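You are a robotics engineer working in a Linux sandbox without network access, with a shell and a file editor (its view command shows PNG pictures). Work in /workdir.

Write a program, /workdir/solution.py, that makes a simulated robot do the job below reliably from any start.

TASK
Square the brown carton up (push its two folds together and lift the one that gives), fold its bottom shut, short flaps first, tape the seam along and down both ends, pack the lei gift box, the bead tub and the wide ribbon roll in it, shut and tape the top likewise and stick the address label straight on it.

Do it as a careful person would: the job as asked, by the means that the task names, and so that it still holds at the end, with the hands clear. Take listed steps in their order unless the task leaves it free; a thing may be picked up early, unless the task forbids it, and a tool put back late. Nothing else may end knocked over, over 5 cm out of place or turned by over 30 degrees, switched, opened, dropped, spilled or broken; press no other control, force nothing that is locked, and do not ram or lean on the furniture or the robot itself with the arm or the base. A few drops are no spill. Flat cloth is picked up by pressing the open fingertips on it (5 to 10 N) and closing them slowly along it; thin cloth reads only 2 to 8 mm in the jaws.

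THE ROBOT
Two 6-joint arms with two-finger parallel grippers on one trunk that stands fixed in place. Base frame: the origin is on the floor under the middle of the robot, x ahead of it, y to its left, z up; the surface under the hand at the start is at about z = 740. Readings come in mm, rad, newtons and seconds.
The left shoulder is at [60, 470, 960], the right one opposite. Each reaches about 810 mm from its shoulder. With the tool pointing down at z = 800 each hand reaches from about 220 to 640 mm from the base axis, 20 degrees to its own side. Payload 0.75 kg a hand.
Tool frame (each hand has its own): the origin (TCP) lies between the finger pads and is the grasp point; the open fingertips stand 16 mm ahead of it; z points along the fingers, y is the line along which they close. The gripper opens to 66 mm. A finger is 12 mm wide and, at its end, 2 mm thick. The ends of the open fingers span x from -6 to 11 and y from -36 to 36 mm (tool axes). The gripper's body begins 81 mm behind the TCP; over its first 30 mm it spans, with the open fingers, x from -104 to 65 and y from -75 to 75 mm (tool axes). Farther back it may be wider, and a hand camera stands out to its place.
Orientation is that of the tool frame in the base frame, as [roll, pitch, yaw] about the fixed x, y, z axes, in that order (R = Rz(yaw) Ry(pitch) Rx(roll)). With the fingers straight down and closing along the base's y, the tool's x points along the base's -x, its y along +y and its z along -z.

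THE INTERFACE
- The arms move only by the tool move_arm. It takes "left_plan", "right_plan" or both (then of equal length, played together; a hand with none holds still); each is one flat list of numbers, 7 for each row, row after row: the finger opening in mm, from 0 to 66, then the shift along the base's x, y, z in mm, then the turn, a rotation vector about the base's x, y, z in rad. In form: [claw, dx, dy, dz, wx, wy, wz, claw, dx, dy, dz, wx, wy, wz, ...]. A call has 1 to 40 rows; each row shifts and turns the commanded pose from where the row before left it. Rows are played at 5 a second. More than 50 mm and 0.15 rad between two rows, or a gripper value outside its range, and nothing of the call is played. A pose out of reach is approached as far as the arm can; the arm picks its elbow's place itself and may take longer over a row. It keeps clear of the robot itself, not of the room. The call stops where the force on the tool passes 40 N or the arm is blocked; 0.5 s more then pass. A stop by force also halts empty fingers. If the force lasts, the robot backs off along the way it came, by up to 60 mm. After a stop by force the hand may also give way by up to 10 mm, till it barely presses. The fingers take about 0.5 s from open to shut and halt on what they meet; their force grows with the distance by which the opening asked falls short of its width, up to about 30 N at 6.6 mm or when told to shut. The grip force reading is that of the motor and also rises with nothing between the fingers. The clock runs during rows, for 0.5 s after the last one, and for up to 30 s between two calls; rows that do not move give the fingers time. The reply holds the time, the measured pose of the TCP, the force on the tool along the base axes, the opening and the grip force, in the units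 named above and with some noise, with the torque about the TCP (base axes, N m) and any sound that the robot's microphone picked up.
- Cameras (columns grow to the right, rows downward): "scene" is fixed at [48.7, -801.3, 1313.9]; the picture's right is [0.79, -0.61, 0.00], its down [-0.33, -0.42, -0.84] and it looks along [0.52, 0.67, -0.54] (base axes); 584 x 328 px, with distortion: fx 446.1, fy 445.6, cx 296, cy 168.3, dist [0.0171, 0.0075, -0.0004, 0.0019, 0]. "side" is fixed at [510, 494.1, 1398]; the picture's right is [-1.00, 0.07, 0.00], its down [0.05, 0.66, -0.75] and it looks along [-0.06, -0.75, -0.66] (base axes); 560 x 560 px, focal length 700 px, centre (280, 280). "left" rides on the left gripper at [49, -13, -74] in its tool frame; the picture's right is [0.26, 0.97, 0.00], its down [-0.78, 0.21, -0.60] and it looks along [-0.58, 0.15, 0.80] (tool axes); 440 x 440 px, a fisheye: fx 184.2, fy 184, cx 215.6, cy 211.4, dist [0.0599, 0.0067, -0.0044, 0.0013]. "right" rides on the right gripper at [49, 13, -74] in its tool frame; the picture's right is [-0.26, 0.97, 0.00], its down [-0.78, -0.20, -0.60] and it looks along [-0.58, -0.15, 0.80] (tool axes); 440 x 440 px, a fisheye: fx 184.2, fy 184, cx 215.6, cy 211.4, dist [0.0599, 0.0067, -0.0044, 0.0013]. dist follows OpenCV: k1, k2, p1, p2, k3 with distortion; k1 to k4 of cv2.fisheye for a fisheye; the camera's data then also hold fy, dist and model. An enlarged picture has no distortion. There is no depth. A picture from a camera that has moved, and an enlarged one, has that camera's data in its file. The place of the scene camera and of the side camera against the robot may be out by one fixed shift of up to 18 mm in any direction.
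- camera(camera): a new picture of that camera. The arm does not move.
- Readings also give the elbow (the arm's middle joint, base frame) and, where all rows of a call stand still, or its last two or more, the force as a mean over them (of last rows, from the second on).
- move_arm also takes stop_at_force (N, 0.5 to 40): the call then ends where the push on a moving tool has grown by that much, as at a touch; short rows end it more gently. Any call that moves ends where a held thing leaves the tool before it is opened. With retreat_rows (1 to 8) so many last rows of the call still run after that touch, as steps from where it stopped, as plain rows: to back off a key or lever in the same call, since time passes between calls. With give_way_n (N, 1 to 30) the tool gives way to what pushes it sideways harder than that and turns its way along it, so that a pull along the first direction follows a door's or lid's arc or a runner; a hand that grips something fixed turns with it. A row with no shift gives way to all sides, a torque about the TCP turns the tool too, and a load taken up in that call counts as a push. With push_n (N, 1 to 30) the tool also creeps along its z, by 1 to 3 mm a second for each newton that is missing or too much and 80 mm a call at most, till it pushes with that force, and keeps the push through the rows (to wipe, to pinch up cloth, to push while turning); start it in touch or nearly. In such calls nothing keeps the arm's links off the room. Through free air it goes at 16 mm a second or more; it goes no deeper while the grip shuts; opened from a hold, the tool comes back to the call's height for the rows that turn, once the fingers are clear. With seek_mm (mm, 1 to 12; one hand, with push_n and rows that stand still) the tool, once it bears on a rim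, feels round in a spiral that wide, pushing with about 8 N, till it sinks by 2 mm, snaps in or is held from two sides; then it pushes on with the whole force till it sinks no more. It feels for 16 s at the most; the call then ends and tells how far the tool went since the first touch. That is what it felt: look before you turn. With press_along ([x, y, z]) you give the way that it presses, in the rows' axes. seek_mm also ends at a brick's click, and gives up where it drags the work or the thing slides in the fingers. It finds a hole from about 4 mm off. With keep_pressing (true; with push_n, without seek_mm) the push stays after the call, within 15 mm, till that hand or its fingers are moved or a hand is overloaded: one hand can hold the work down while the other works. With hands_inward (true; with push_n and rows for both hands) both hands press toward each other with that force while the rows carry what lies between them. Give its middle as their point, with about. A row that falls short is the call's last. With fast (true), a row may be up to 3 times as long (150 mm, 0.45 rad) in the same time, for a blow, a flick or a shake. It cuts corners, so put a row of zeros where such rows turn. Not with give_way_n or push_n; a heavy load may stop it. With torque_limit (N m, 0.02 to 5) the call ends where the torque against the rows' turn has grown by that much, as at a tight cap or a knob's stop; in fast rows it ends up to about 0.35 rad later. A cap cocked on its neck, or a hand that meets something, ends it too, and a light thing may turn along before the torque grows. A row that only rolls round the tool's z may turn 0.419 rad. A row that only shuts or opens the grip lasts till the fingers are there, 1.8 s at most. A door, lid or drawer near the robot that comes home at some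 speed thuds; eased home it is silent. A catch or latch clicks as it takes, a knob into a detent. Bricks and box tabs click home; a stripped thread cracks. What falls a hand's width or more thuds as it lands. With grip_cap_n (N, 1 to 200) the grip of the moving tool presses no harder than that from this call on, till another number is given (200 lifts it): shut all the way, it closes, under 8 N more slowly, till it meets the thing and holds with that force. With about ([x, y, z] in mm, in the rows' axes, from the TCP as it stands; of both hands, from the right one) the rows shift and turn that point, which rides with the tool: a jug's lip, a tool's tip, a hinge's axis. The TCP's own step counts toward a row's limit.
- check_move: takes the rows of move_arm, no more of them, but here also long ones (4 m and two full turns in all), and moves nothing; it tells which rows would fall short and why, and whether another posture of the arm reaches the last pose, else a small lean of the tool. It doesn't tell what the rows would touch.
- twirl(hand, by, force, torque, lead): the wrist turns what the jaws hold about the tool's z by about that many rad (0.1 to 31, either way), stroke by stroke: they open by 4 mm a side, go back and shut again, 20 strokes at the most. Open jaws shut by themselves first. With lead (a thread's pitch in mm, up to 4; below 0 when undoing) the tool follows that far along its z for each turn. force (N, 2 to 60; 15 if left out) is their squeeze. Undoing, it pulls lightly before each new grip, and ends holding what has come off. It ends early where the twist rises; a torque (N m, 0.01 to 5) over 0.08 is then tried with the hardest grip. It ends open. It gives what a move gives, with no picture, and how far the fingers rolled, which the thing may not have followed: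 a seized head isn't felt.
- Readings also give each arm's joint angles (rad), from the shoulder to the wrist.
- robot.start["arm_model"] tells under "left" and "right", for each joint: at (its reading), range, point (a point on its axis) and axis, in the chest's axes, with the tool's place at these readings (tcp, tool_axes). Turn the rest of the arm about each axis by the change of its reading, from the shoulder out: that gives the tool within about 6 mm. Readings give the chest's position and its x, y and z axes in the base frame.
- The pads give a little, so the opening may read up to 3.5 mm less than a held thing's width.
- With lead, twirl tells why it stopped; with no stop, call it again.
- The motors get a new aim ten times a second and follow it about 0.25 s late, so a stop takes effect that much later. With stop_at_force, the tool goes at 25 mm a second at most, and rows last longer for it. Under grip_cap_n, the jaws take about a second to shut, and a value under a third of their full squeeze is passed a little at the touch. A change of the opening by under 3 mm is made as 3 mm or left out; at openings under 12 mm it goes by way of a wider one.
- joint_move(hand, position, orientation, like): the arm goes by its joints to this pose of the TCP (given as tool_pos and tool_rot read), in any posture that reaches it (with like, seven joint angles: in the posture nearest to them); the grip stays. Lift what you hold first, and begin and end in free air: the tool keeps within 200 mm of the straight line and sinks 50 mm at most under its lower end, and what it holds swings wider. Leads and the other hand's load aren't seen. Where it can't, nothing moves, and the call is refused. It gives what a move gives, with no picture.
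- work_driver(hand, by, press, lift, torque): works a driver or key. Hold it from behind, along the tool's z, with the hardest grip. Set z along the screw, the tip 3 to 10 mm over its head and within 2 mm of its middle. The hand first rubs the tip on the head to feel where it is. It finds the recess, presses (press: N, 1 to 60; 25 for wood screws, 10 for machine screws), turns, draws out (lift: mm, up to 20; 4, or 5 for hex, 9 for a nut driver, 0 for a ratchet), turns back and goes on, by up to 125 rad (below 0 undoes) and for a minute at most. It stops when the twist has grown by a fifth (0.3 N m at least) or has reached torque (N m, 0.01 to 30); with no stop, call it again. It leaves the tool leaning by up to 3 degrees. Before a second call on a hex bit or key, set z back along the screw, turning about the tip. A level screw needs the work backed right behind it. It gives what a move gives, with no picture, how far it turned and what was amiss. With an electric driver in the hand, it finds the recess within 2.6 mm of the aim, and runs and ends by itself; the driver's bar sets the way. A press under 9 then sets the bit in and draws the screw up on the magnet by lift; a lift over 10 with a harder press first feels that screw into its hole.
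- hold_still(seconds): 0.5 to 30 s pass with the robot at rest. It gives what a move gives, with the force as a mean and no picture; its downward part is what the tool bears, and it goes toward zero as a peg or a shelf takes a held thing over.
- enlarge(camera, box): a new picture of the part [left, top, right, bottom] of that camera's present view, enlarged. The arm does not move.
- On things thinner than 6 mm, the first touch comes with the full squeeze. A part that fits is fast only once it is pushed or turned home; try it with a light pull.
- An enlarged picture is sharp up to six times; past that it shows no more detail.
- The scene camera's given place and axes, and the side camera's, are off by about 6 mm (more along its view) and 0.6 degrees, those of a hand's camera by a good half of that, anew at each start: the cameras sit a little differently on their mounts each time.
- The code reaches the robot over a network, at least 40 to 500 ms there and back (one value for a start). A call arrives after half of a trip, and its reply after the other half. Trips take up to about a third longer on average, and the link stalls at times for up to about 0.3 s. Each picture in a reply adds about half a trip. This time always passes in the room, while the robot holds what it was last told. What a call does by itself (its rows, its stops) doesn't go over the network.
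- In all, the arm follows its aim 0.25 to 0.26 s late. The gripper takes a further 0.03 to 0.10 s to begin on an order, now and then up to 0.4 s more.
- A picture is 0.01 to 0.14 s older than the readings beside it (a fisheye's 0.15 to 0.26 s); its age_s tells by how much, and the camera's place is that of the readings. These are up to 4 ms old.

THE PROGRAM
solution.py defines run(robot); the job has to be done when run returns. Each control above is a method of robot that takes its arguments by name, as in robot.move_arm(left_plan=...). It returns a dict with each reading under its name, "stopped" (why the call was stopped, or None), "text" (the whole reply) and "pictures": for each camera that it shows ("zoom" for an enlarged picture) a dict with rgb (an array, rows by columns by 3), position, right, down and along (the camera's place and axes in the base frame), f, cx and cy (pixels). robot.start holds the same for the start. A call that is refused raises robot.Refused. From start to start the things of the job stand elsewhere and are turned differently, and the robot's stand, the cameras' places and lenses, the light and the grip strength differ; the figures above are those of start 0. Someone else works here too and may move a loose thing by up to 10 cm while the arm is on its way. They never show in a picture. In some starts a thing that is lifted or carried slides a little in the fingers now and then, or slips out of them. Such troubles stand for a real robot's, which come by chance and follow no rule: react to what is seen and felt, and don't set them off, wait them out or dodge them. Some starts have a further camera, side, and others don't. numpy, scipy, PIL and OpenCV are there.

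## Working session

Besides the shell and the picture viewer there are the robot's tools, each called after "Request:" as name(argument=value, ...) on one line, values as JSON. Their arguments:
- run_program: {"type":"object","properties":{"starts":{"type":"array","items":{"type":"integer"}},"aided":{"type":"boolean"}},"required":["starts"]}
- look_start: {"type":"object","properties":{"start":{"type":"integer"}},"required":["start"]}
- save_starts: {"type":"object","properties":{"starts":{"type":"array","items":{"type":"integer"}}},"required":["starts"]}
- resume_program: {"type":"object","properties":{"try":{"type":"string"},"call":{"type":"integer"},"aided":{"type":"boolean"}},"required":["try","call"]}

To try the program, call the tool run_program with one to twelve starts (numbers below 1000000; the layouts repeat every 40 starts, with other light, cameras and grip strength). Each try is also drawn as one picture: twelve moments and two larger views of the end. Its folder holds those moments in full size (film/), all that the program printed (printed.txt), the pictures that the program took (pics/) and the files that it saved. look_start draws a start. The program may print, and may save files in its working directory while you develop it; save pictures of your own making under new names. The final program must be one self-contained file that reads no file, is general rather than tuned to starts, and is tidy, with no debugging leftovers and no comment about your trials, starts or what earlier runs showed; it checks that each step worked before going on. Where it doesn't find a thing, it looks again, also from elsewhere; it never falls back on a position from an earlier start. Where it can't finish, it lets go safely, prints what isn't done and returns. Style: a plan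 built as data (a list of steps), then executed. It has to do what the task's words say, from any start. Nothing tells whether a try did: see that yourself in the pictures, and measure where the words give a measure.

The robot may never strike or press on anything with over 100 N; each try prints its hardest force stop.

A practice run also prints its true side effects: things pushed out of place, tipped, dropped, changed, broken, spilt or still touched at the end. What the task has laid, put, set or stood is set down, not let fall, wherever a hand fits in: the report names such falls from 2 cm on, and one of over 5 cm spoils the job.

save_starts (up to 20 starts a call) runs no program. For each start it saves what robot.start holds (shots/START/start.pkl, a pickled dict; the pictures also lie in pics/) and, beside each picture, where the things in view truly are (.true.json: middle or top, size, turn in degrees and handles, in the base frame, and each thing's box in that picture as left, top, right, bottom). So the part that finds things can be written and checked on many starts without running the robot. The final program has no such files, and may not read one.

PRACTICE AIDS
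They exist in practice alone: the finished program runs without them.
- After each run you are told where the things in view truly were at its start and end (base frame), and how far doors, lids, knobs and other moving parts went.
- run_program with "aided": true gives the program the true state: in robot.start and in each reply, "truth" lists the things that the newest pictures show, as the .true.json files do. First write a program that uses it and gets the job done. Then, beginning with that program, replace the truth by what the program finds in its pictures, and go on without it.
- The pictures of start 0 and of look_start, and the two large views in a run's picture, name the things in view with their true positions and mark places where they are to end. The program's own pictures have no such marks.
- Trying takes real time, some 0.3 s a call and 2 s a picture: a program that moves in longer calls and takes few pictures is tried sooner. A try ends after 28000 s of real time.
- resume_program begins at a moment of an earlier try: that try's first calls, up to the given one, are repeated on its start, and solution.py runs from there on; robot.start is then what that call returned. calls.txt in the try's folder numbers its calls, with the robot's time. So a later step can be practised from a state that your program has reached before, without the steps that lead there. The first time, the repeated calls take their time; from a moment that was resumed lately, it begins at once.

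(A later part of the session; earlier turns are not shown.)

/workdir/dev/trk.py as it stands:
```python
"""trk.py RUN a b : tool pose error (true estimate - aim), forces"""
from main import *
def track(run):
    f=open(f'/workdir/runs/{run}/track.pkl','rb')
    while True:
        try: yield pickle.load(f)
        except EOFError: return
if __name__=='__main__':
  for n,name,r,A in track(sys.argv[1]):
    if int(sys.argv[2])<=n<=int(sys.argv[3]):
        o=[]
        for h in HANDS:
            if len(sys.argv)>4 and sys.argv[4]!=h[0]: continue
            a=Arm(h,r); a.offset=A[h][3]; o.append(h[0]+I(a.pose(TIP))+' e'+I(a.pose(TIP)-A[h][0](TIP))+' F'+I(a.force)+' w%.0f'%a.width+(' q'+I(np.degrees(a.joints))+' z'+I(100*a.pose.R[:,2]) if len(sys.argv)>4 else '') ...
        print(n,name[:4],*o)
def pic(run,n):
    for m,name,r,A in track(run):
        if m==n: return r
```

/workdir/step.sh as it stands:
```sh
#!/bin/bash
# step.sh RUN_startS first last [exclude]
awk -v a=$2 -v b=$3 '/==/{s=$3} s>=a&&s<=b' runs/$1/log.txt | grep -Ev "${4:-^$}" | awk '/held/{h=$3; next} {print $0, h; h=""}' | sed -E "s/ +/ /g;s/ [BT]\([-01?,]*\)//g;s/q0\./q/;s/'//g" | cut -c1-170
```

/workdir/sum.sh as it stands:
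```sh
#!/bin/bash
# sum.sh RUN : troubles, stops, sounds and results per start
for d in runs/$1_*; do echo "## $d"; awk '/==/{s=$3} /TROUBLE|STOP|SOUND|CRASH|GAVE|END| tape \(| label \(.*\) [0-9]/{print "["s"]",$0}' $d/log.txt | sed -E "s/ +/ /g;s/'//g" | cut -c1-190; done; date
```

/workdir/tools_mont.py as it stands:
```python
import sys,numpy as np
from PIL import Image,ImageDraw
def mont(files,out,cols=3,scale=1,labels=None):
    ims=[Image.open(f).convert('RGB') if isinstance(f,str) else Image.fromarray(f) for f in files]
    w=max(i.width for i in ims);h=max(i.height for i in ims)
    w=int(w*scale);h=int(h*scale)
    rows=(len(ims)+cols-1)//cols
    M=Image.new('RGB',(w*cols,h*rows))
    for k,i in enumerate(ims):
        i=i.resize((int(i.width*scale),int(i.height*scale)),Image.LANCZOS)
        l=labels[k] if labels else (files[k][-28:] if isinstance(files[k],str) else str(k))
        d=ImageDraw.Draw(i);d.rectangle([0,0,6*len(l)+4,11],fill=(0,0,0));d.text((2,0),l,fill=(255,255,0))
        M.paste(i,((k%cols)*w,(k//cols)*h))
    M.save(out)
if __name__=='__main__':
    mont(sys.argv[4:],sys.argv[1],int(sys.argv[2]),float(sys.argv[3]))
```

```bash
cd /workdir && cp -r src tmp/src_119; ./sum.sh 119 | grep -v ' tape (' | cut -c1-150
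```

```text
## runs/119_start0
[9] 485 TROUBLE a flap has not stayed folded [spread_flaps:523, check_flaps:145] 
[9] 517 TROUBLE a flap has not stayed folded [spread_flaps:523, check_flaps:145] 
[9] 550 TROUBLE a flap has not stayed folded [spread_flaps:523, check_flaps:145] 
## runs/119_start1
[2] 128 STOP stopped in row 14 (right hand): the force on the tool passed its limit at 44 N (the readings are from after th
[2] 129 TROUBLE a move ended early: stopped in row 14 (right hand): the force on the tool passed its limit at 44 N (the readings are from after the st
[7] 339 TROUBLE the carton is not where it was [tape:800, approach:140] 
[7] 370 TROUBLE the carton is not where it was [tape:800, approach:140] 
## runs/119_start11
[3] 189 TROUBLE the right arm finds no free way [stand_on_end:438, bring:260, slide:235, approach:135, travel:276, way:90, way:265] 
[4] 252 STOP stopped in row 4 (left hand): the held thing left the tool; the commanded pose is now the measured one
[8] 443 TROUBLE there is no free place on the table [turn_over:447, carry:423, spot:80, best_spot:230] 
[8] 451 TROUBLE there is no free place on the table [turn_over:447, carry:423, spot:80, best_spot:230] 
## runs/119_start13
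[5] 355 TROUBLE the carton does not slide [fold_far_flap:527, ready:267, bring:262] 
[5] 426 TROUBLE the carton does not slide [fold_far_flap:527, ready:267, bring:262] 
[5] 494 TROUBLE the carton does not slide [fold_far_flap:527, ready:267, bring:262] 
## runs/119_start2
[4] 238 STOP stopped in row 9 (right hand): the held thing left the tool; the commanded pose is now the measured one
[7] 359 TROUBLE a place is out of the right arms reach [tape:803, roll:763, move:184, order:137] 
[9] 539 TROUBLE a flap has not stayed folded [spread_flaps:523, check_flaps:145] 
[9] 565 TROUBLE a flap has not stayed folded [spread_flaps:523, check_flaps:145] 
## runs/119_start3
[7] 350 TROUBLE the carton is not where it was [tape:800, approach:140] 
[7] 370 TROUBLE the carton is not where it was [tape:796, ready:267, bring:260, slide:235, approach:140] 
[7] 383 STOP stopped in row 1 (right hand): the force on the tool passed its limit at 48 N (the readings are from after the
[7] 384 TROUBLE a move ended early: stopped in row 1 (right hand): the force on the tool passed its limit at 48 N (the readings are from after the sto
## runs/119_start33
[9] 445 TROUBLE a flap has not stayed folded [spread_flaps:523, check_flaps:145] 
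[9] 476 TROUBLE a flap has not stayed folded [spread_flaps:523, check_flaps:145] 
[9] 508 TROUBLE a flap has not stayed folded [spread_flaps:523, check_flaps:145] 
## runs/119_start4
[9] 442 TROUBLE a flap has not stayed folded [spread_flaps:523, check_flaps:145] 
[9] 475 TROUBLE a flap has not stayed folded [spread_flaps:523, check_flaps:145] 
[9] 506 TROUBLE a flap has not stayed folded [spread_flaps:523, check_flaps:145] 
## runs/119_start5
[7] 319 TROUBLE the gun is not in the hand [tape:797, take_gun:713, gun_in_hand:353] 
[11] 565 TROUBLE the ribbon roll was not where it had been [pack:640, transfer:592, confirm:263] 
[11] 584 TROUBLE the ribbon roll was not where it had been [pack:640, transfer:592, confirm:263] 
## runs/119_start6
[2] 143 STOP stopped in row 15 (right hand): the force on the tool passed its limit at 40 N (the readings are from after th
[2] 144 TROUBLE a move ended early: stopped in row 15 (right hand): the force on the tool passed its limit at 40 N (the readings are from after the st
[4] 268 STOP stopped in row 15 (right hand): the held thing left the tool; the commanded pose is now the measured one
[7] 397 TROUBLE the carton is not where it was [tape:800, approach:140] 
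[7] 413 STOP stopped in row 8 (right hand): the force on the tool passed its limit at 40 N (the readings are from after the
[7] 414 TROUBLE a move ended early: stopped in row 8 (right hand): the force on the tool passed its limit at 40 N (the readings are from after the sto
## runs/119_start7
[7] 363 TROUBLE a move ended early: right hand out of reach, approached as far as the arm can: row 2 (row 2: the arm would meet the other arm; short b
[7] 368 TROUBLE a move ended early: right hand out of reach, approached as far as the arm can: row 5 (row 5: the arm is stretched; short by 22.0 mm an
[7] 460 TROUBLE the carton does not slide [tape:796, ready:267, bring:262] 
## runs/119_start8
[2] 142 STOP stopped in row 15 (right hand): the force on the tool passed its limit at 40 N (the readings are from after th
[2] 143 TROUBLE a move ended early: stopped in row 15 (right hand): the force on the tool passed its limit at 40 N (the readings are from after the st
[4] 285 STOP stopped in row 12 (right hand): the held thing left the tool; the commanded pose is now the measured one
[7] 364 STOP stopped in row 34 (right hand): the held thing left the tool; the commanded pose is now the measured one
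[7] 365 TROUBLE a move ended early: stopped in row 34 (right hand): the held thing left the tool; the commanded pose is now the measured one [tape:798
[7] 399 TROUBLE the gun is not to be seen [tape:797, take_gun:706, grip_gun:658, seek:272] 
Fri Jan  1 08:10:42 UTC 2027
```

```bash
cd /workdir && ./step.sh 119_start33 9 9 | head -12; ./step.sh 119_start5 9 9 | head -12; ls runs/119_start33/p04[23]*.png
```

```text
427 == 9 bend the long flaps out of the way t1005 07:57 
427 spot bring (380,-228,-70,0) s3.2 2s 
427 tight bending_plan left (44,80,85,180) 1 (73,23,1,-4) 
433 appr (378,-227,-71) a90 (1,-1,-3,-1) q98 err(-3,2,0,0) a(89) B(90,?,90,92) 
437 see err(-15,34,0,4) a(89) B(90,?,90,92) T(1,0,0,2) 
440 see err(-17,26,-50,0) a(89) B(90,?,90,92) T(-3,0,0,2) 
445 plac (390,-249,-65) a90 (-2,0,0,1) q98 err(-2,1,0,1) a(89) B(?,92,90,92) 
445 plac (390,-249,-65) a90 (-2,1,0,0) q98 err(-2,1,0,1) a(89) B(?,92,90,92) 
445 TROUBLE a flap has not stayed folded [spread_flaps:523, check_flaps:145] 
453 plac (390,-249,-66) a90 (-2,1,3,0) q98 err(-1,0,0,0) a(89) B(?,92,90,92) 
453 spot bring (390,-249,-66,0) s3.6 2s 
453 tight bending_plan left (44,70,85,0) -1 (58,17,-1,-3) 
471 == 9 bend the long flaps out of the way t1124 08:01 
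471 spot bring (400,-200,-44,1) s1.1 5s 
476 appr (403,-231,-82) a90 (15,7,4,-2) q97 err(-2,-5,0,1) a(88) B(?,90,90,90) 
484 plac (404,-202,-43) a90 (2,9,12,0) q96 err(0,5,0,1) a(88) B(90,?,90,90) 
484 spot bring (404,-202,-43,0) s1.5 0s 
490 appr (400,-200,-43) a90 (2,2,2,-4) q98 err(-4,6,0,1) a(88) B(?,90,90,90) 
494 see err(-3,1,0,1) a(88) B(?,90,90,90) 
497 see err(1,2,0,0) a(88) B(90,?,90,90) T(-22,0,-88,0) 
502 plac (402,-203,-42) a90 (-5,9,-57,0) q96 err(-3,3,0,1) a(88) B(90,?,90,90) T(-8,0,-50,0) 
502 plac (402,-202,-42) a90 (-5,7,-57,1) q96 err(-3,3,0,1) a(88) B(90,?,90,90) T(-8,0,-50,0) 
runs/119_start33/p0437.png
```

```bash
cd /workdir && python3 tools_mont.py tmp/m.png 4 0.8 runs/119_start33/p0437.png runs/119_start33/p0440.png runs/119_start5/p0494.png runs/119_start5/p0497.png; for s in 0 2 4; do ./step.sh 119_start$s 9 9 | grep -E 'spot|tight|see' | head -8 | cut -c1-90; done;  python3 dev/trk.py 119_start33 428 438
```

```text
446 spot bring (370,-210,-50,1) s2.4 8s 
460 spot bring (372,-212,-51,0) s2.4 0s 
460 tight bending_plan left (44,80,80,0) -1 (149,22,11,-4) 
473 see err(-22,25,0,3) a(88) B(90,?,90,90) T(2,0,0,3) 
476 see err(-18,13,-52,0) a(88) B(90,?,90,90) T(-3,0,0,1) 
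493 spot bring (386,-229,-48,0) s2.2 0s 
493 tight bending_plan left (44,80,85,0) -1 (127,27,9,-2) 
505 see err(-21,24,0,3) a(88) B(90,?,90,90) T(-2,0,0,3) 
521 spot bring (381,-222,-69,0) s2.8 1s 
521 tight bending_plan left (51,80,85,180) 1 (77,23,2,-3) 
531 see err(-10,34,0,4) a(88) B(90,?,90,92) T(1,0,0,2) 
534 see err(-6,33,-10,3) a(88) B(90,?,90,91) T(-14,0,0,2) 
547 spot bring (388,-249,-68,0) s3.3 2s 
547 tight bending_plan left (44,80,85,180) 1 (63,19,0,-3) 
557 see err(-13,31,0,4) a(88) B(90,?,90,91) T(-1,0,0,3) 
560 see err(-11,17,-48,-1) a(88) B(90,?,90,90) T(-3,0,0,2) 
422 spot bring (381,-203,-71,0) s2.9 1s 
422 tight bending_plan left (51,80,85,180) 1 (84,26,3,-3) 
433 see err(-14,27,0,3) a(89) B(90,?,90,91) T(0,0,0,3) 
436 see err(-17,19,-52,0) a(89) B(90,?,90,91) T(-3,0,0,2) 
450 spot bring (389,-222,-65,0) s3.0 1s 
450 tight bending_plan left (44,80,85,0) -1 (89,23,4,-4) 
464 see err(-18,27,0,4) a(89) B(90,?,90,90) T(-3,0,0,3) 
467 see err(-18,20,-49,1) a(89) B(90,?,90,90) T(-2,0,0,1) 
428 move l(403,-67,897) e(0,-1,4) F(1,0,1) w40 r(267,-313,997) e(1,-1,-1) F(1,0,0) w66
429 move l(402,-67,895) e(0,-1,3) F(1,0,1) w40 r(306,-245,944) e(0,-2,0) F(-2,-2,-1) w40
430 move l(402,-67,893) e(-1,-1,1) F(-1,0,1) w40 r(305,-244,944) e(-1,-1,0) F(-2,-1,-1) w40
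431 hold l(402,-67,893) e(-1,-1,1) F(0,0,1) w40 r(305,-244,944) e(-1,-1,1) F(-2,-2,0) w40
434 move l(425,-124,887) e(0,2,1) F(-3,4,2) w40 r(306,-243,880) e(1,1,1) F(0,0,1) w40
435 move l(425,-126,887) e(0,1,0) F(-3,4,2) w40 r(306,-243,879) e(1,1,0) F(1,0,5) w3
436 move l(423,-127,887) e(-2,0,0) F(-2,3,2) w0 r(306,-243,879) e(1,1,0) F(0,0,7) w3
438 move l(461,-111,830) e(-5,1,-14) F(-3,3,2) w0 r(289,-252,871) e(-1,-2,-4) F(2,3,0) w2
```

View /workdir/tmp/m.png

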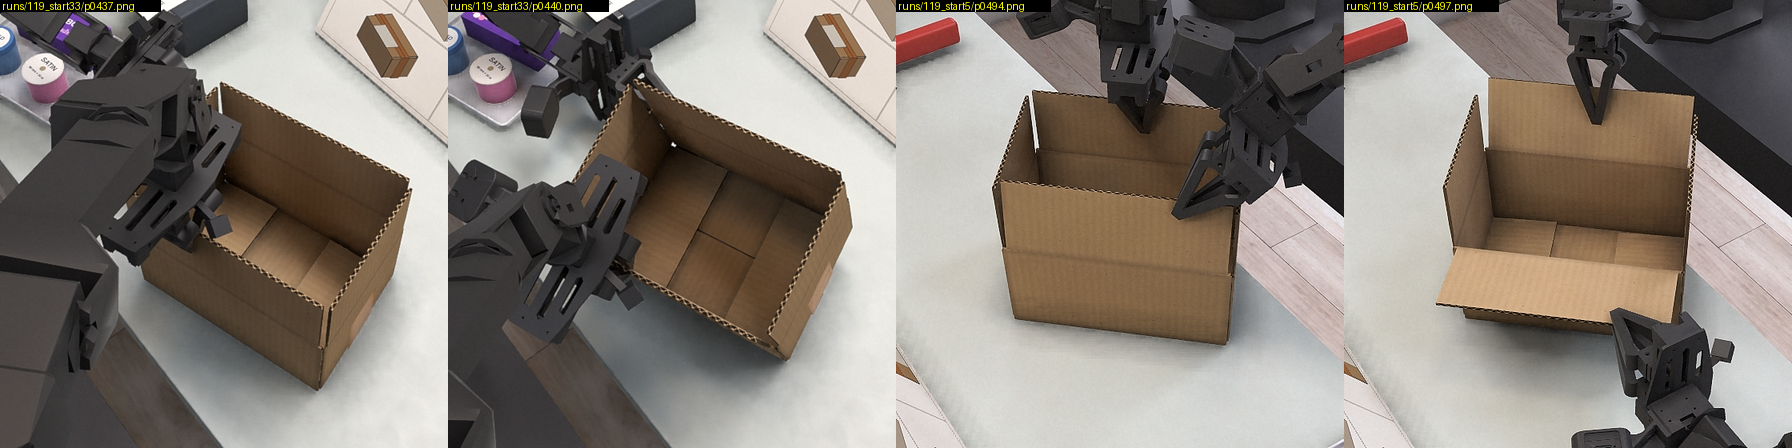

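```bash
cd /workdir && ./step.sh 119_start13 5 5 'tight' | head -14 | cut -c1-100; python3 dev/trk.py 119_start13 285 300 r | grep move
```

```text
294 == 5 fold the bottoms far long flap t644 07:47 
294 spot bring (390,-180,-53,1) s6.3 20s 
299 appr (392,-147,-67) a86 (-1,93,0,101) q97 err(4,5,0,1) a(87) B(0,100,0,99) 
307 plac (389,-177,-52) a86 (-1,93,0,93) q96 err(6,2,0,1) a(87) B(-2,94,0,94) 
307 spot bring (390,-180,-53,1) s6.0 18s 
311 appr (387,-174,-53) a88 (-3,90,0,99) q98 err(5,4,0,0) a(87) B(-2,94,0,94) 
319 plac (391,-175,-51) a86 (-2,93,1,91) q96 err(7,2,0,2) a(87) B(-1,94,0,94) 
319 spot bring (390,-180,-53,1) s6.2 21s 
323 appr (388,-173,-52) a87 (-3,91,0,100) q98 err(5,4,0,1) a(87) B(-1,94,0,94) 
331 plac (391,-175,-51) a86 (-4,96,2,90) q96 err(7,3,0,2) a(87) B(-2,94,0,92) 
331 spot bring (390,-180,-53,1) s6.9 15s 
335 appr (388,-173,-52) a87 (-3,93,1,92) q98 err(4,4,0,1) a(87) B(-2,94,0,92) 
343 plac (391,-176,-50) a87 (-2,96,1,88) q96 err(8,1,0,3) a(88) B(-1,93,0,91) 
343 spot bring (390,-180,-53,1) s6.0 20s 
287 move r(437,-241,875) e(0,2,-2) F(1,2,5) w57 q(19,23,95,28,67,-11) z(-15,38,-91)
288 move r(436,-241,867) e(-1,2,-3) F(1,1,4) w23 q(19,23,96,28,65,-12) z(-15,38,-91)
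290 move r(445,-266,939) e(0,-1,-2) F(1,1,-2) w66 q(16,18,89,26,78,-9) z(-15,38,-91)
291 move r(295,-248,1072) e(2,0,0) F(1,1,1) w66 q(43,-27,116,1,63,1) z(37,34,-87)
295 move r(294,-249,1073) e(2,-1,0) F(1,1,0) w66 q(43,-27,116,1,63,1) z(37,34,-86)
296 move r(322,-177,1014) e(2,-2,0) F(-3,-3,-2) w40 q(48,5,89,0,85,-63) z(4,1,-100)
297 move r(319,-174,1014) e(-1,1,0) F(-2,-3,0) w40 q(49,6,89,0,85,-63) z(3,1,-100)
300 move r(322,-172,950) e(0,1,2) F(0,0,2) w40 q(48,8,98,0,73,-63) z(3,2,-100)
```

```bash
cd /workdir && for s in 1 3 6; do ./step.sh 119_start$s 5 7 'tight' | head -22 | cut -c1-110; done
```

```text
278 == 5 fold the bottoms far long flap t602 07:46 
278 spot bring (360,-190,-56,1) s3.7 32s 
283 appr (361,-143,-60) a87 (-3,92,3,105) q97 err(4,0,0,-1) a(87) B(-2,99,-1,99) 
291 plac (361,-189,-56) a84 (-2,92,2,93) q95 err(6,-1,0,0) a(87) B(-2,97,-1,96) 
291 spot bring (361,-189,-56,0) s4.1 6s 
297 appr (361,-189,-55) a82 (4,92,0,98) q97 err(5,1,0,1) a(87) B(-2,97,-1,96) 
300 see err(6,-1,0,0) a(87) B(-2,96,1,96) 
302 see err(3,0,0,-1) a(88) B(-2,90,72,91) T(2,?,0,0) 
307 plac (362,-187,-55) a85 (1,92,42,94) q95 err(4,-2,0,0) a(88) B(-2,90,40,91) T(2,?,0,0) 
307 plac (362,-187,-55) a85 (1,92,42,94) q95 err(4,-2,0,0) a(88) B(-2,90,40,91) T(2,?,0,0) 
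307 == 6 fold the bottoms near long flap t695 07:50 
307 spot bring (362,-187,-55,0) s2.9 4s 
313 appr (361,-186,-55) a87 (2,93,44,94) q98 err(4,-2,0,0) a(88) B(-2,90,40,91) T(2,?,0,0) 
316 see err(2,-3,0,0) a(88) B(89,92,90,91) T(3,?,-2,0) 
321 plac (362,-186,-54) a86 (56,92,71,94) q95 err(5,-2,0,0) a(89) B(51,90,53,91) 
321 plac (362,-186,-54) a86 (54,92,70,95) q95 err(5,-2,0,0) a(89) B(51,90,53,91) 
321 == 7 tape the bottom t731 07:51 
321 spot bring (362,-186,-54,0) s2.8 4s 
324 gun (444,-681) (1) q98 err(-1,-1,0,0,0) 
339 appr (360,-185,-54) a108 (63,110,52,98) q96 err(23,-23,0,0) a(89) B(51,90,53,91) (127,34,141)
339 TROUBLE the carton is not where it was [tape:800, approach:140] 
352 plac (362,-185,-54) a86 (56,92,71,93) q95 err(5,-2,0,0) a(89) B(51,90,53,91) 
237 == 5 fold the bottoms far long flap t508 07:44 
237 spot bring (390,-190,-56,1) s6.6 16s 
243 appr (395,-155,-61) a87 (-2,88,-4,90) q97 err(-2,1,0,0) a(88) B(0,92,-1,92) 
251 plac (390,-188,-56) a87 (-2,97,-1,87) q96 err(-1,2,0,0) a(87) B(-1,92,-1,92) 
251 spot bring (390,-188,-56,0) s6.4 15s 
256 appr (390,-189,-56) a83 (-6,97,-1,80) q98 err(-3,5,0,0) a(87) B(-1,92,-1,92) 
259 see err(-3,3,0,0) a(87) B(-1,92,-1,92) 
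262 see err(-4,4,0,0) a(88) B(-1,92,73,92) 
267 plac (390,-190,-55) a87 (-1,98,40,89) q96 err(-2,1,0,1) a(88) B(-1,92,41,92) 
267 plac (391,-189,-54) a88 (-1,98,40,91) q95 err(-1,0,0,2) a(88) B(-1,92,41,92) 
267 == 6 fold the bottoms near long flap t599 07:47 
267 spot bring (390,-190,-55,0) s6.2 17s 
273 appr (389,-189,-55) a89 (-2,98,39,88) q98 err(-3,0,0,1) a(88) B(-1,92,41,92) 
276 see err(42,44,0,-13) a(88) B(84,92,40,92) 
281 plac (337,-209,-44) a87 (45,98,36,74) q96 err(-3,2,0,0) a(87) B(48,92,36,92) 
281 plac (337,-209,-44) a87 (45,97,35,80) q97 err(-3,1,0,0) a(87) B(48,92,36,92) 
281 == 7 tape the bottom t649 07:49 
281 spot bring (390,-190,-56,1) s5.4 19s 
287 appr (337,-211,-44) a87 (47,95,33,50) q98 err(-3,1,0,0) a(87) B(48,92,36,92) 
295 plac (390,-193,-55) a87 (44,98,34,84) q96 err(-2,0,0,0) a(87) B(48,92,35,92) 
295 spot bring (390,-193,-55,0) s5.7 13s 
298 gun (519,-682) (1) q95 err(2,1,0,1,0) 
275 == 5 fold the bottoms far long flap t634 07:46 
275 spot bring (360,-200,-56,1) s4.1 58s 
281 appr (383,-178,-56) a83 (-4,92,2,99) q96 err(-5,5,0,0) a(87) B(-1,99,-1,99) 
289 plac (365,-198,-55) a83 (-5,95,2,96) q96 err(-2,2,0,1) a(87) B(-1,98,-1,98) 
289 spot bring (365,-198,-55,0) s4.8 10s 
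298 appr (362,-202,-56) a84 (-1,94,-3,96) q98 err(-4,-2,0,0) a(87) B(-1,98,-1,98) 
301 see err(-3,1,0,1) a(87) B(-1,98,1,98) 
303 see err(-3,4,0,2) a(88) B(-1,92,69,95) 
312 plac (364,-202,-57) a84 (-4,94,40,96) q97 err(-3,1,0,0) a(88) B(-1,92,38,93) 
312 plac (363,-201,-57) a84 (-3,95,40,95) q97 err(-4,1,0,0) a(88) B(-1,92,38,93) 
312 == 6 fold the bottoms near long flap t749 07:51 
312 spot bring (364,-202,-57,0) s3.8 13s 
318 appr (361,-200,-58) a86 (0,94,41,96) q98 err(-5,2,0,-1) a(88) B(-1,92,38,93) 
321 see err(35,49,0,-15) a(88) B(83,92,35,93) T(0,?,2,0) 
326 plac (314,-225,-45) a85 (50,94,36,96) q97 err(-6,-1,0,1) a(87) B(47,92,35,93) 
326 plac (314,-225,-45) a86 (48,94,37,96) q97 err(-5,-1,0,1) a(87) B(47,92,35,93) 
326 == 7 tape the bottom t797 07:53 
326 spot bring (370,-190,-53,1) s3.3 30s 
332 appr (310,-222,-46) a87 (49,95,35,96) q99 err(-9,2,0,0) a(87) B(47,92,35,93) 
340 plac (372,-195,-53) a83 (44,98,37,96) q95 err(-3,-1,0,0) a(87) B(47,92,35,93) 
340 spot bring (372,-195,-53,0) s3.5 2s 
344 gun (445,-679) (1) q97 err(-6,0,0,1,0) 
```

```bash
cd /workdir && python3 dev/trk.py 119_start3 269 275 l | grep move;  python3 dev/trk.py 119_start1 309 315 l | grep move; python3 dev/trk.py 119_start3 269 275 r | grep move; for s in 0 1 2 3 4 5 6 7 8 11 13 33; do ./step.sh 119_start$s 5 7 | grep tight | cut -d' ' -f3- | sort -u -k1,2 | sed "s/^/$s /"; done
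```

```text
269 move l(418,-117,967) e(0,3,-4) F(-4,6,-1) w0 q(-55,44,46,-14,50,136) z(22,-59,-77)
270 move l(419,-120,970) e(2,0,-1) F(1,-1,2) w0 q(-55,45,45,-14,50,136) z(22,-60,-76)
274 move l(414,-119,902) e(26,21,-19) F(4,3,16) w0 q(-56,47,53,-12,42,132) z(24,-56,-79)
275 move l(380,-127,868) e(-9,14,-53) F(-2,3,0) w0 q(-59,49,54,-12,43,133) z(18,-52,-83)
309 move l(390,-120,970) e(0,0,1) F(-2,4,1) w0 q(-57,43,48,-15,55,-127) z(8,-64,-76)
310 move l(390,-120,970) e(0,0,1) F(-2,2,-1) w0 q(-57,43,48,-15,55,-127) z(8,-64,-76)
314 move l(360,-138,916) e(-1,3,-6) F(2,-4,21) w0 q(-64,43,58,-2,41,-149) z(21,-59,-78)
315 move l(363,-136,916) e(1,4,-6) F(2,-4,23) w0 q(-64,42,59,-2,41,-149) z(22,-59,-78)
269 move r(282,-212,978) e(-2,-1,-2) F(-1,-1,-1) w62 q(66,-24,157,-116,34,132) z(76,54,-35)
270 move r(284,-210,981) e(0,1,1) F(-1,-2,0) w62 q(66,-24,156,-117,34,134) z(76,55,-34)
274 move r(284,-210,983) e(0,2,2) F(-4,-4,1) w62 q(66,-24,156,-118,34,134) z(77,55,-33)
275 move r(341,-168,925) e(-2,2,2) F(-3,-2,9) w59 q(54,-4,144,-131,24,145) z(70,51,-50)
0 bending_plan left (58,80,45,0) 1 (37,17,9,1) 
0 carry_plan right (40,0,30,-9) 1 (78,88,0,27) 
1 bending_plan left (58,80,45,0) 1 (47,17,11,0) 
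1 carry_plan right (40,0,30,-9) 1 (73,88,1,25) 
2 bending_plan left (58,80,45,0) 1 (47,16,11,1) 
2 carry_plan left (40,0,180,9) -1 (191,28,20,1) 
2 carry_plan right (40,0,30,-9) 1 (69,89,1,26) 
3 bending_plan left (58,80,45,0) 1 (47,17,11,1) 
3 carry_plan right (40,0,30,-9) 1 (47,90,-3,-4) 
3 slide_plan right (48,-92,-65,180) 1 (142,66,18,-2) 
4 bending_plan left (58,80,45,0) 1 (54,16,12,-1) 
5 carry_plan right (40,0,30,-9) 1 (50,90,-3,13) 
6 bending_plan left (58,80,80,0) -1 (134,10,22,0) 
6 carry_plan right (40,0,30,-9) 1 (55,91,-1,22) 
6 slide_plan right (48,-92,-55,180) 1 (180,72,24,-1) 
7 bending_plan left (58,80,45,0) 1 (52,16,12,-1) 
7 carry_plan left (40,0,180,9) -1 (188,28,19,2) 
7 slide_plan right (48,-92,-55,0) 1 (57,72,6,-2) 
8 bending_plan left (58,80,45,0) 1 (41,17,10,1) 
8 carry_plan right (40,0,0,0) 1 (51,95,0,24) 
8 taping_plan right (0) 1 (-1,33,2,44) 
11 bending_plan left (58,80,45,0) 1 (35,19,8,-1) 
11 carry_plan left (40,0,180,9) -1 (166,24,17,1) 
33 bending_plan left (58,80,45,0) 1 (51,15,12,1) 
33 carry_plan left (40,0,180,9) -1 (185,27,19,1) 
```

```bash
cd /workdir && ./step.sh 119_start11 8 8 | cut -c1-250 | head -9; echo; ./step.sh 119_start2 7 7 tight | head -14 | cut -c1-100; echo; ./step.sh 119_start7 7 7 tight | head -30 | cut -c1-90 | (head -3; tail -12)
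```

```text
422 == 8 turn the carton over t988 08:01 
422 spot carry (380,-275,-70) s4.5 4s 
432 appr (337,-216,-61) a87 (90,90,90,90) q99 err(-2,3,0,-1) a(88) B(?,93,90,91) 
435 see err(29,87,114,5) a(88) B(90,92,90,91) 
443 plac (373,-262,-68) a90 (90,90,90,90) q96 err(1,-5,0,-1) a(88) B(90,92,90,90) 
443 {carry_plan:413le2: (439, (-101, (460,-275,-70))), keep_free:131: (227, (-102, (500,-175,-60))), carry_plan:413le0: (27, (-115, (500,-350,-80)))} 
443 TROUBLE there is no free place on the table [turn_over:447, carry:423, spot:80, best_spot:230] 
451 plac (372,-262,-67) a90 (90,90,90,90) q96 err(0,-5,0,0) a(88) B(90,92,90,90) 
451 {carry_plan:413le2: (439, (-101, (460,-275,-70))), keep_free:131: (227, (-102, (500,-175,-60))), carry_plan:413le0: (27, (-115, (500,-350,-80)))} 

290 == 7 tape the bottom t691 07:49 
290 spot bring (365,-186,-54,0) s2.6 3s 
293 gun (456,-683) (2) q98 err(2,1,0,1,0) 
308 appr (364,-187,-55) a90 (50,94,58,95) q97 err(3,-2,0,0) a(88) B(51,93,53,93) (117,37,151)
312 roll (139,12) (0,-22,12) (0,0,0) (0,0,0) (118,34,163)
315 roll (139,12) (0,-5,1) (-5,-11,2) (0,0,0) (117,34,164)
318 roll (125,12) (5,0,1) (-5,-14,3) (0,0,0) (120,33,166)
321 roll (125,30) (2,4,4) (-5,-14,2) (-5,0,0) (124,29,165)
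324 roll (125,44) (0,-1,5) (-5,-13,1) (-8,0,0) (123,27,167)
327 roll (126,72) (-2,-5,-4) (-5,-13,3) (-7,0,0) (123,26,166)
330 roll (93,72) (7,-3,0) (-6,-14,0) (-7,0,0) (122,29,167)
333 roll (93,72) (4,1,0) (-3,-14,1) (-7,0,0) (122,29,166)
336 roll (93,64) (1,0,-2) (0,-14,1) (-7,0,0) (118,37,163)
339 roll (60,64) (1,-4,-1) (-3,-12,1) (-7,0,1) (116,37,164)

284 == 7 tape the bottom t662 07:48 
284 spot bring (355,-187,-55,0) s2.8 3s 
287 gun (451,-678) (1) q97 err(-7,-4,0,-1,0) 
```

```bash
cd /workdir && grep -A6 '== 7' runs/119_start5/log.txt | cut -c1-100 | tail -4; grep -A7 '== 7' runs/119_start8/log.txt | cut -c1-100 | tail -4; ./step.sh 119_start8 7 7 tight | tail -5; python3 dev/trk.py 119_start8 358 367 r | grep move; python3 tools_mont.py tmp/m.png 4 0.8 runs/119_start5/f0319.jpg runs/119_start5/p0320.png runs/119_start8/p0366.png runs/119_start8/p0400.png runs/119_start7/p0364.png runs/119_start7/p0369.png runs/119_start1/p0130.png runs/119_start8/p0144.png
```

```text
307   plac (391,-190,-55) a86 (45,93,44,90) q0.95 err(-3,7,0,1) a(87) B(46,92,40,91) T(0,?,1,0)
307    spot bring (391,-190,-55,0) s4.1 4s
307    tight carry_plan right (40,0,30,-9) 1 (50,90,-3,13)
310   gun (501,-677) (1) q0.96 err(0,8,0,0,0)
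352    spot bring (361,-191,-55,0) s2.9 1s
352    tight carry_plan right (40,0,0,0) 1 (51,95,0,24)
356   gun (459,-679) (1) q0.96 err(8,4,0,1,0)
363    held (135,31,141) q0.94 err(7,5,-2)(8,4,0)
393 gun (435,-361) (-99) q51 err(-25,54,-58,-33,90) 
396 gun (555,-297) (29) q47 err(95,118,-58,5,90) 
399 gun (466,-385) (-161) q51 err(6,30,-58,-5,90) 
399 TROUBLE the gun is not to be seen [tape:797, take_gun:706, grip_gun:658, seek:272] 
400 ABORT 
358 move r(418,-695,749) e(-1,2,0) F(1,0,2) w59 q(-32,34,101,-2,49,149) z(-4,0,-100)
359 move r(415,-695,746) e(-3,3,-3) F(-1,0,1) w23 q(-32,34,102,-2,49,149) z(-4,1,-100)
360 move r(418,-696,935) e(-1,1,-4) F(1,0,-6) w22 q(-32,17,89,-2,79,149) z(-5,1,-100)
361 move r(418,-697,937) e(-1,1,-2) F(1,-1,-6) w22 q(-32,17,89,-2,79,149) z(-5,1,-100)
364 move r(560,-444,954) e(1,1,1) F(-4,0,0) w0 q(-20,35,80,64,89,-44) z(18,90,-40)
365 move r(560,-444,954) e(1,1,1) F(-1,0,0) w0 q(-20,35,80,64,89,-44) z(18,90,-40)
```

View /workdir/tmp/m.png

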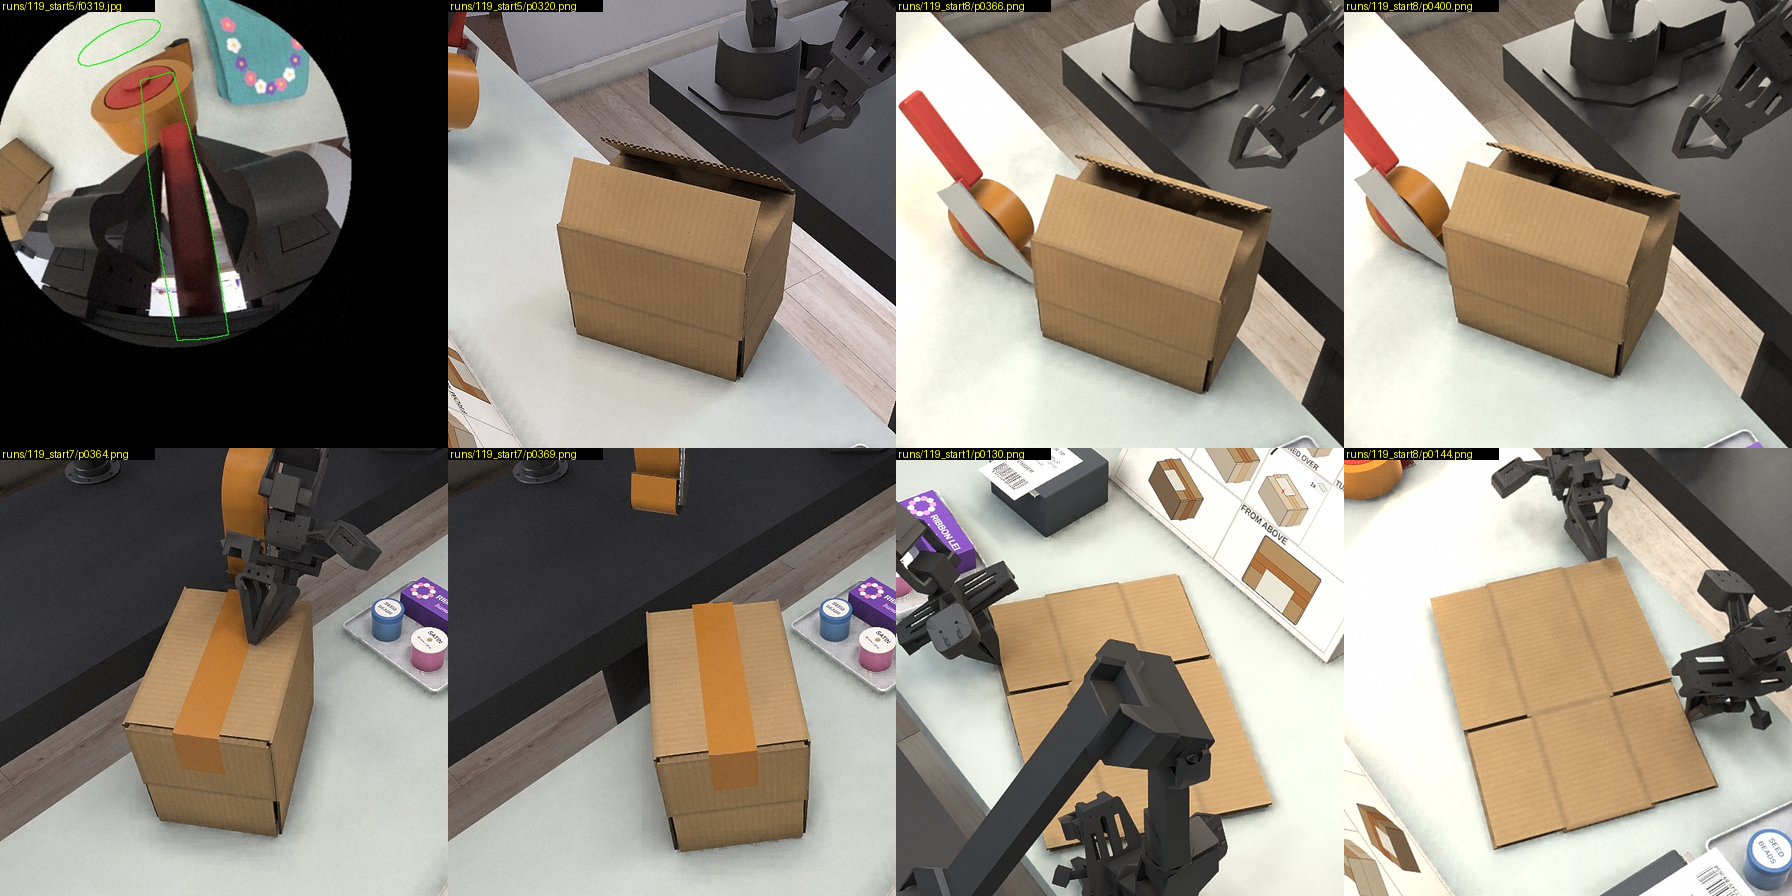

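```bash
cd /workdir; for s in 1 6 8 0 2 3; do grep -m1 ' pin ' runs/119_start$s/log.txt; done; python3 dev/trk.py 119_start1 125 128 r;  python3 dev/trk.py 119_start8 139 142 r; python3 dev/trk.py 119_start6 140 143 r; n=$(grep -m1 ' pin ' runs/119_start2/log.txt | cut -d' ' -f1); python3 dev/trk.py 119_start2 $((n+2)) $((n+4)) r; echo; ./step.sh 119_start5 10 11 'tight|spot|plac' | cut -c1-90
```

```text
124    pin -4.0 -2.6 5 4.8 2.7
139    pin 2.1 -0.8 5 1.4 3.1
138    pin 0.2 -0.9 5 3.5 3.3
136    pin 0.6 -1.3 5 2.0 3.1
139    pin 1.9 -1.2 5 2.6 2.6
128    pin 1.9 3.0 5 -0.4 -0.3
125 move r(477,-247,812) e(1,-2,1) F(1,0,-2) w60 q(30,33,87,-3,61,-10) z(0,0,-100)
126 move r(280,-356,813) e(4,-1,1) F(2,-1,-2) w50 q(-15,19,147,65,61,-75) z(3,83,-56)
127 move r(279,-357,769) e(3,-1,1) F(-1,0,2) w50 q(-16,30,145,70,58,-85) z(3,83,-56)
128 move r(290,-348,762) e(1,-23,2) F(2,2,3) w49 q(-14,32,145,76,58,-86) z(7,83,-55)
139 move r(481,-205,809) e(2,-1,-2) F(0,0,-2) w60 q(32,38,79,-1,65,-9) z(0,0,-100)
140 move r(302,-336,812) e(4,0,0) F(1,0,-2) w50 q(-11,17,153,87,58,-76) z(23,80,-56)
141 move r(299,-335,770) e(2,0,1) F(-1,1,2) w50 q(-11,30,151,94,58,-88) z(22,80,-56)
142 move r(313,-315,762) e(6,-12,2) F(0,1,2) w50 q(-5,32,150,103,59,-90) z(26,79,-55)
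140 move r(481,-256,811) e(0,-3,0) F(0,0,-3) w60 q(27,34,87,0,58,-17) z(0,-1,-100)
141 move r(299,-382,814) e(2,0,2) F(2,-1,-3) w50 q(-24,18,151,75,56,-78) z(23,80,-56)
142 move r(297,-381,772) e(-1,1,2) F(-1,0,2) w50 q(-24,30,149,82,54,-90) z(24,80,-55)
143 move r(310,-364,763) e(3,-13,2) F(2,1,2) w49 q(-19,32,149,91,54,-92) z(26,79,-55)
141 move r(321,-360,813) e(3,-1,1) F(3,-2,-3) w50 q(-17,20,144,74,59,-72) z(14,82,-56)
142 move r(320,-359,771) e(2,0,1) F(-2,1,2) w50 q(-17,30,142,80,57,-83) z(14,82,-55)
143 move r(329,-334,762) e(6,-8,1) F(-2,-9,11) w49 q(-10,33,142,89,56,-84) z(16,82,-55)

502 == 10 pack the lei gift box t1194 08:02 
506 gift box (458,185) (-91) q84 err(-7,7,0,0,0) 
515 see err(-3,3,0,1) a(88) B(90,?,90,90) T(-8,0,-50,0) 
520 gift box (339,1) (-91) q90 err(-6,7,0,0,0) 
530 see err(-3,3,0,1) a(88) B(90,90,90,90) T(-8,0,-50,?) 
533 gift box (402,-202) (52) q82 err(-6,8,0,4,0) 
533 packed True 
533 == 11 pack the ribbon roll t1260 08:03 
541 ribbon roll (381,148) (0) q75 err(-7,5,0,0,0) 
554 see err(-2,3,0,1) a(88) B(90,?,90,90) T(-8,0,-50,0) 
556 near to right [pack, transfer] {carton: (17, 29)} 
559 ribbon roll (365,-25) (-60) q00 err(0,-22,0,0,0) 
559 near from right [pack, transfer] {carton: (17, 29)} 
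559 near to right [pack, transfer] {carton: (2, 21)} 
562 near from right [pack, transfer] {carton: (2, 21)} 
562 near to right [pack, transfer] {carton: (15, 1)} 
565 ribbon roll (360,2) (0) q55 err(-5,5,0,0,0) 
565 TROUBLE the ribbon roll was not where it had been [pack:640, transfer:592, confirm:263
578 ribbon roll (392,2) (0) q00 err(27,5,0,0,0) 
578 near to right [pack, transfer] {carton: (6, 21)} 
581 near from right [pack, transfer] {carton: (6, 21)} 
584 ribbon roll (360,2) (0) q56 err(-5,5,0,0,0) 
584 TROUBLE the ribbon roll was not where it had been [pack:640, transfer:592, confirm:263
585 ABORT 
```

```bash
cd /workdir && python3 tools_mont.py tmp/m.png 4 0.8 runs/119_start5/f0559.jpg runs/119_start5/p0554.png runs/119_start5/p0566.png runs/119_start5/f0578.jpg; python3 dev/trk.py 119_start5 552 559 | grep move | cut -c1-110; python3 dev/trk.py 119_start7 352 368 | grep move; grep -E 'roll|held' runs/119_start7/log.txt | tail -6
```

```text
552 move l(362,-4,772) e(0,0,0) F(1,0,1) w51 r(369,-472,985) e(1,-1,1) F(-1,-1,0) w66
553 move l(362,-4,760) e(0,1,0) F(-1,1,1) w51 r(369,-472,985) e(1,-1,1) F(-1,0,0) w66
555 move l(363,-2,821) e(1,2,2) F(1,-1,-2) w66 r(369,-472,985) e(1,-1,1) F(0,0,0) w66
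556 move l(370,333,986) e(2,3,2) F(3,-2,0) w66 r(369,-472,985) e(1,-1,1) F(-1,0,1) w66
557 move l(369,334,986) e(1,3,2) F(3,-3,0) w66 r(358,1,821) e(-2,1,3) F(0,1,2) w66
352 move l(366,-110,921) e(0,2,-1) F(1,-2,21) w0 r(209,61,1005) e(-2,1,-1) F(2,-7,-4) w22
356 move l(368,-110,959) e(2,2,-1) F(-1,0,-3) w12 r(209,61,1005) e(-3,1,-1) F(1,-7,-4) w22
357 move l(368,-149,964) e(2,0,5) F(3,-6,0) w0 r(209,61,1005) e(-3,1,-1) F(2,-6,-5) w22
358 move l(364,-149,960) e(-1,0,2) F(-3,4,0) w0 r(209,61,1005) e(-3,1,-1) F(1,-6,-5) w22
359 move l(363,-149,957) e(-2,0,-2) F(-2,1,2) w0 r(209,61,1005) e(-3,1,-1) F(0,-5,-3) w22
362 move l(364,-149,919) e(-1,0,-2) F(5,-9,24) w0 r(209,61,1005) e(-3,1,-1) F(0,-5,-4) w22
363 move l(364,-149,919) e(-1,0,-2) F(6,-10,24) w0 r(213,57,1002) e(-4,3,-3) F(-4,12,-4) w22
366 move l(342,-100,925) e(-11,16,-66) F(6,-12,-2) w0 r(216,55,1003) e(38,-9,-29) F(-4,11,-5) w23
367 move l(355,347,921) e(-13,17,-63) F(3,-1,-1) w66 r(231,50,1004) e(53,-15,-28) F(0,6,-5) w22
368 move l(354,348,921) e(-14,17,-63) F(3,-2,-1) w66 r(202,27,1139) e(-209,723,200) F(0,1,-6) w22
348    roll (-103,64) (2,2,-1) (2,1,3) (-3,0,2)
351    held (132,36,138) q0.97 err(-1,2,-3)(-3,2,-4)
351    roll (-133,68) (1,0,-2) (2,1,3) (-3,0,2)
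354    held (131,35,136) q0.96 err(-2,2,-2)(-4,3,-3)
354    roll (-133,40) (-1,0,-1) (5,1,2) (-3,0,2)
363 TROUBLE a move ended early: right hand out of reach, approached as far as the arm can: row 2 (row 2: the arm would meet the other arm; short by 7.0 mm and 0.017 rad) ['tape:803', 'roll:763', 'move:192', 'play:219'] 
```

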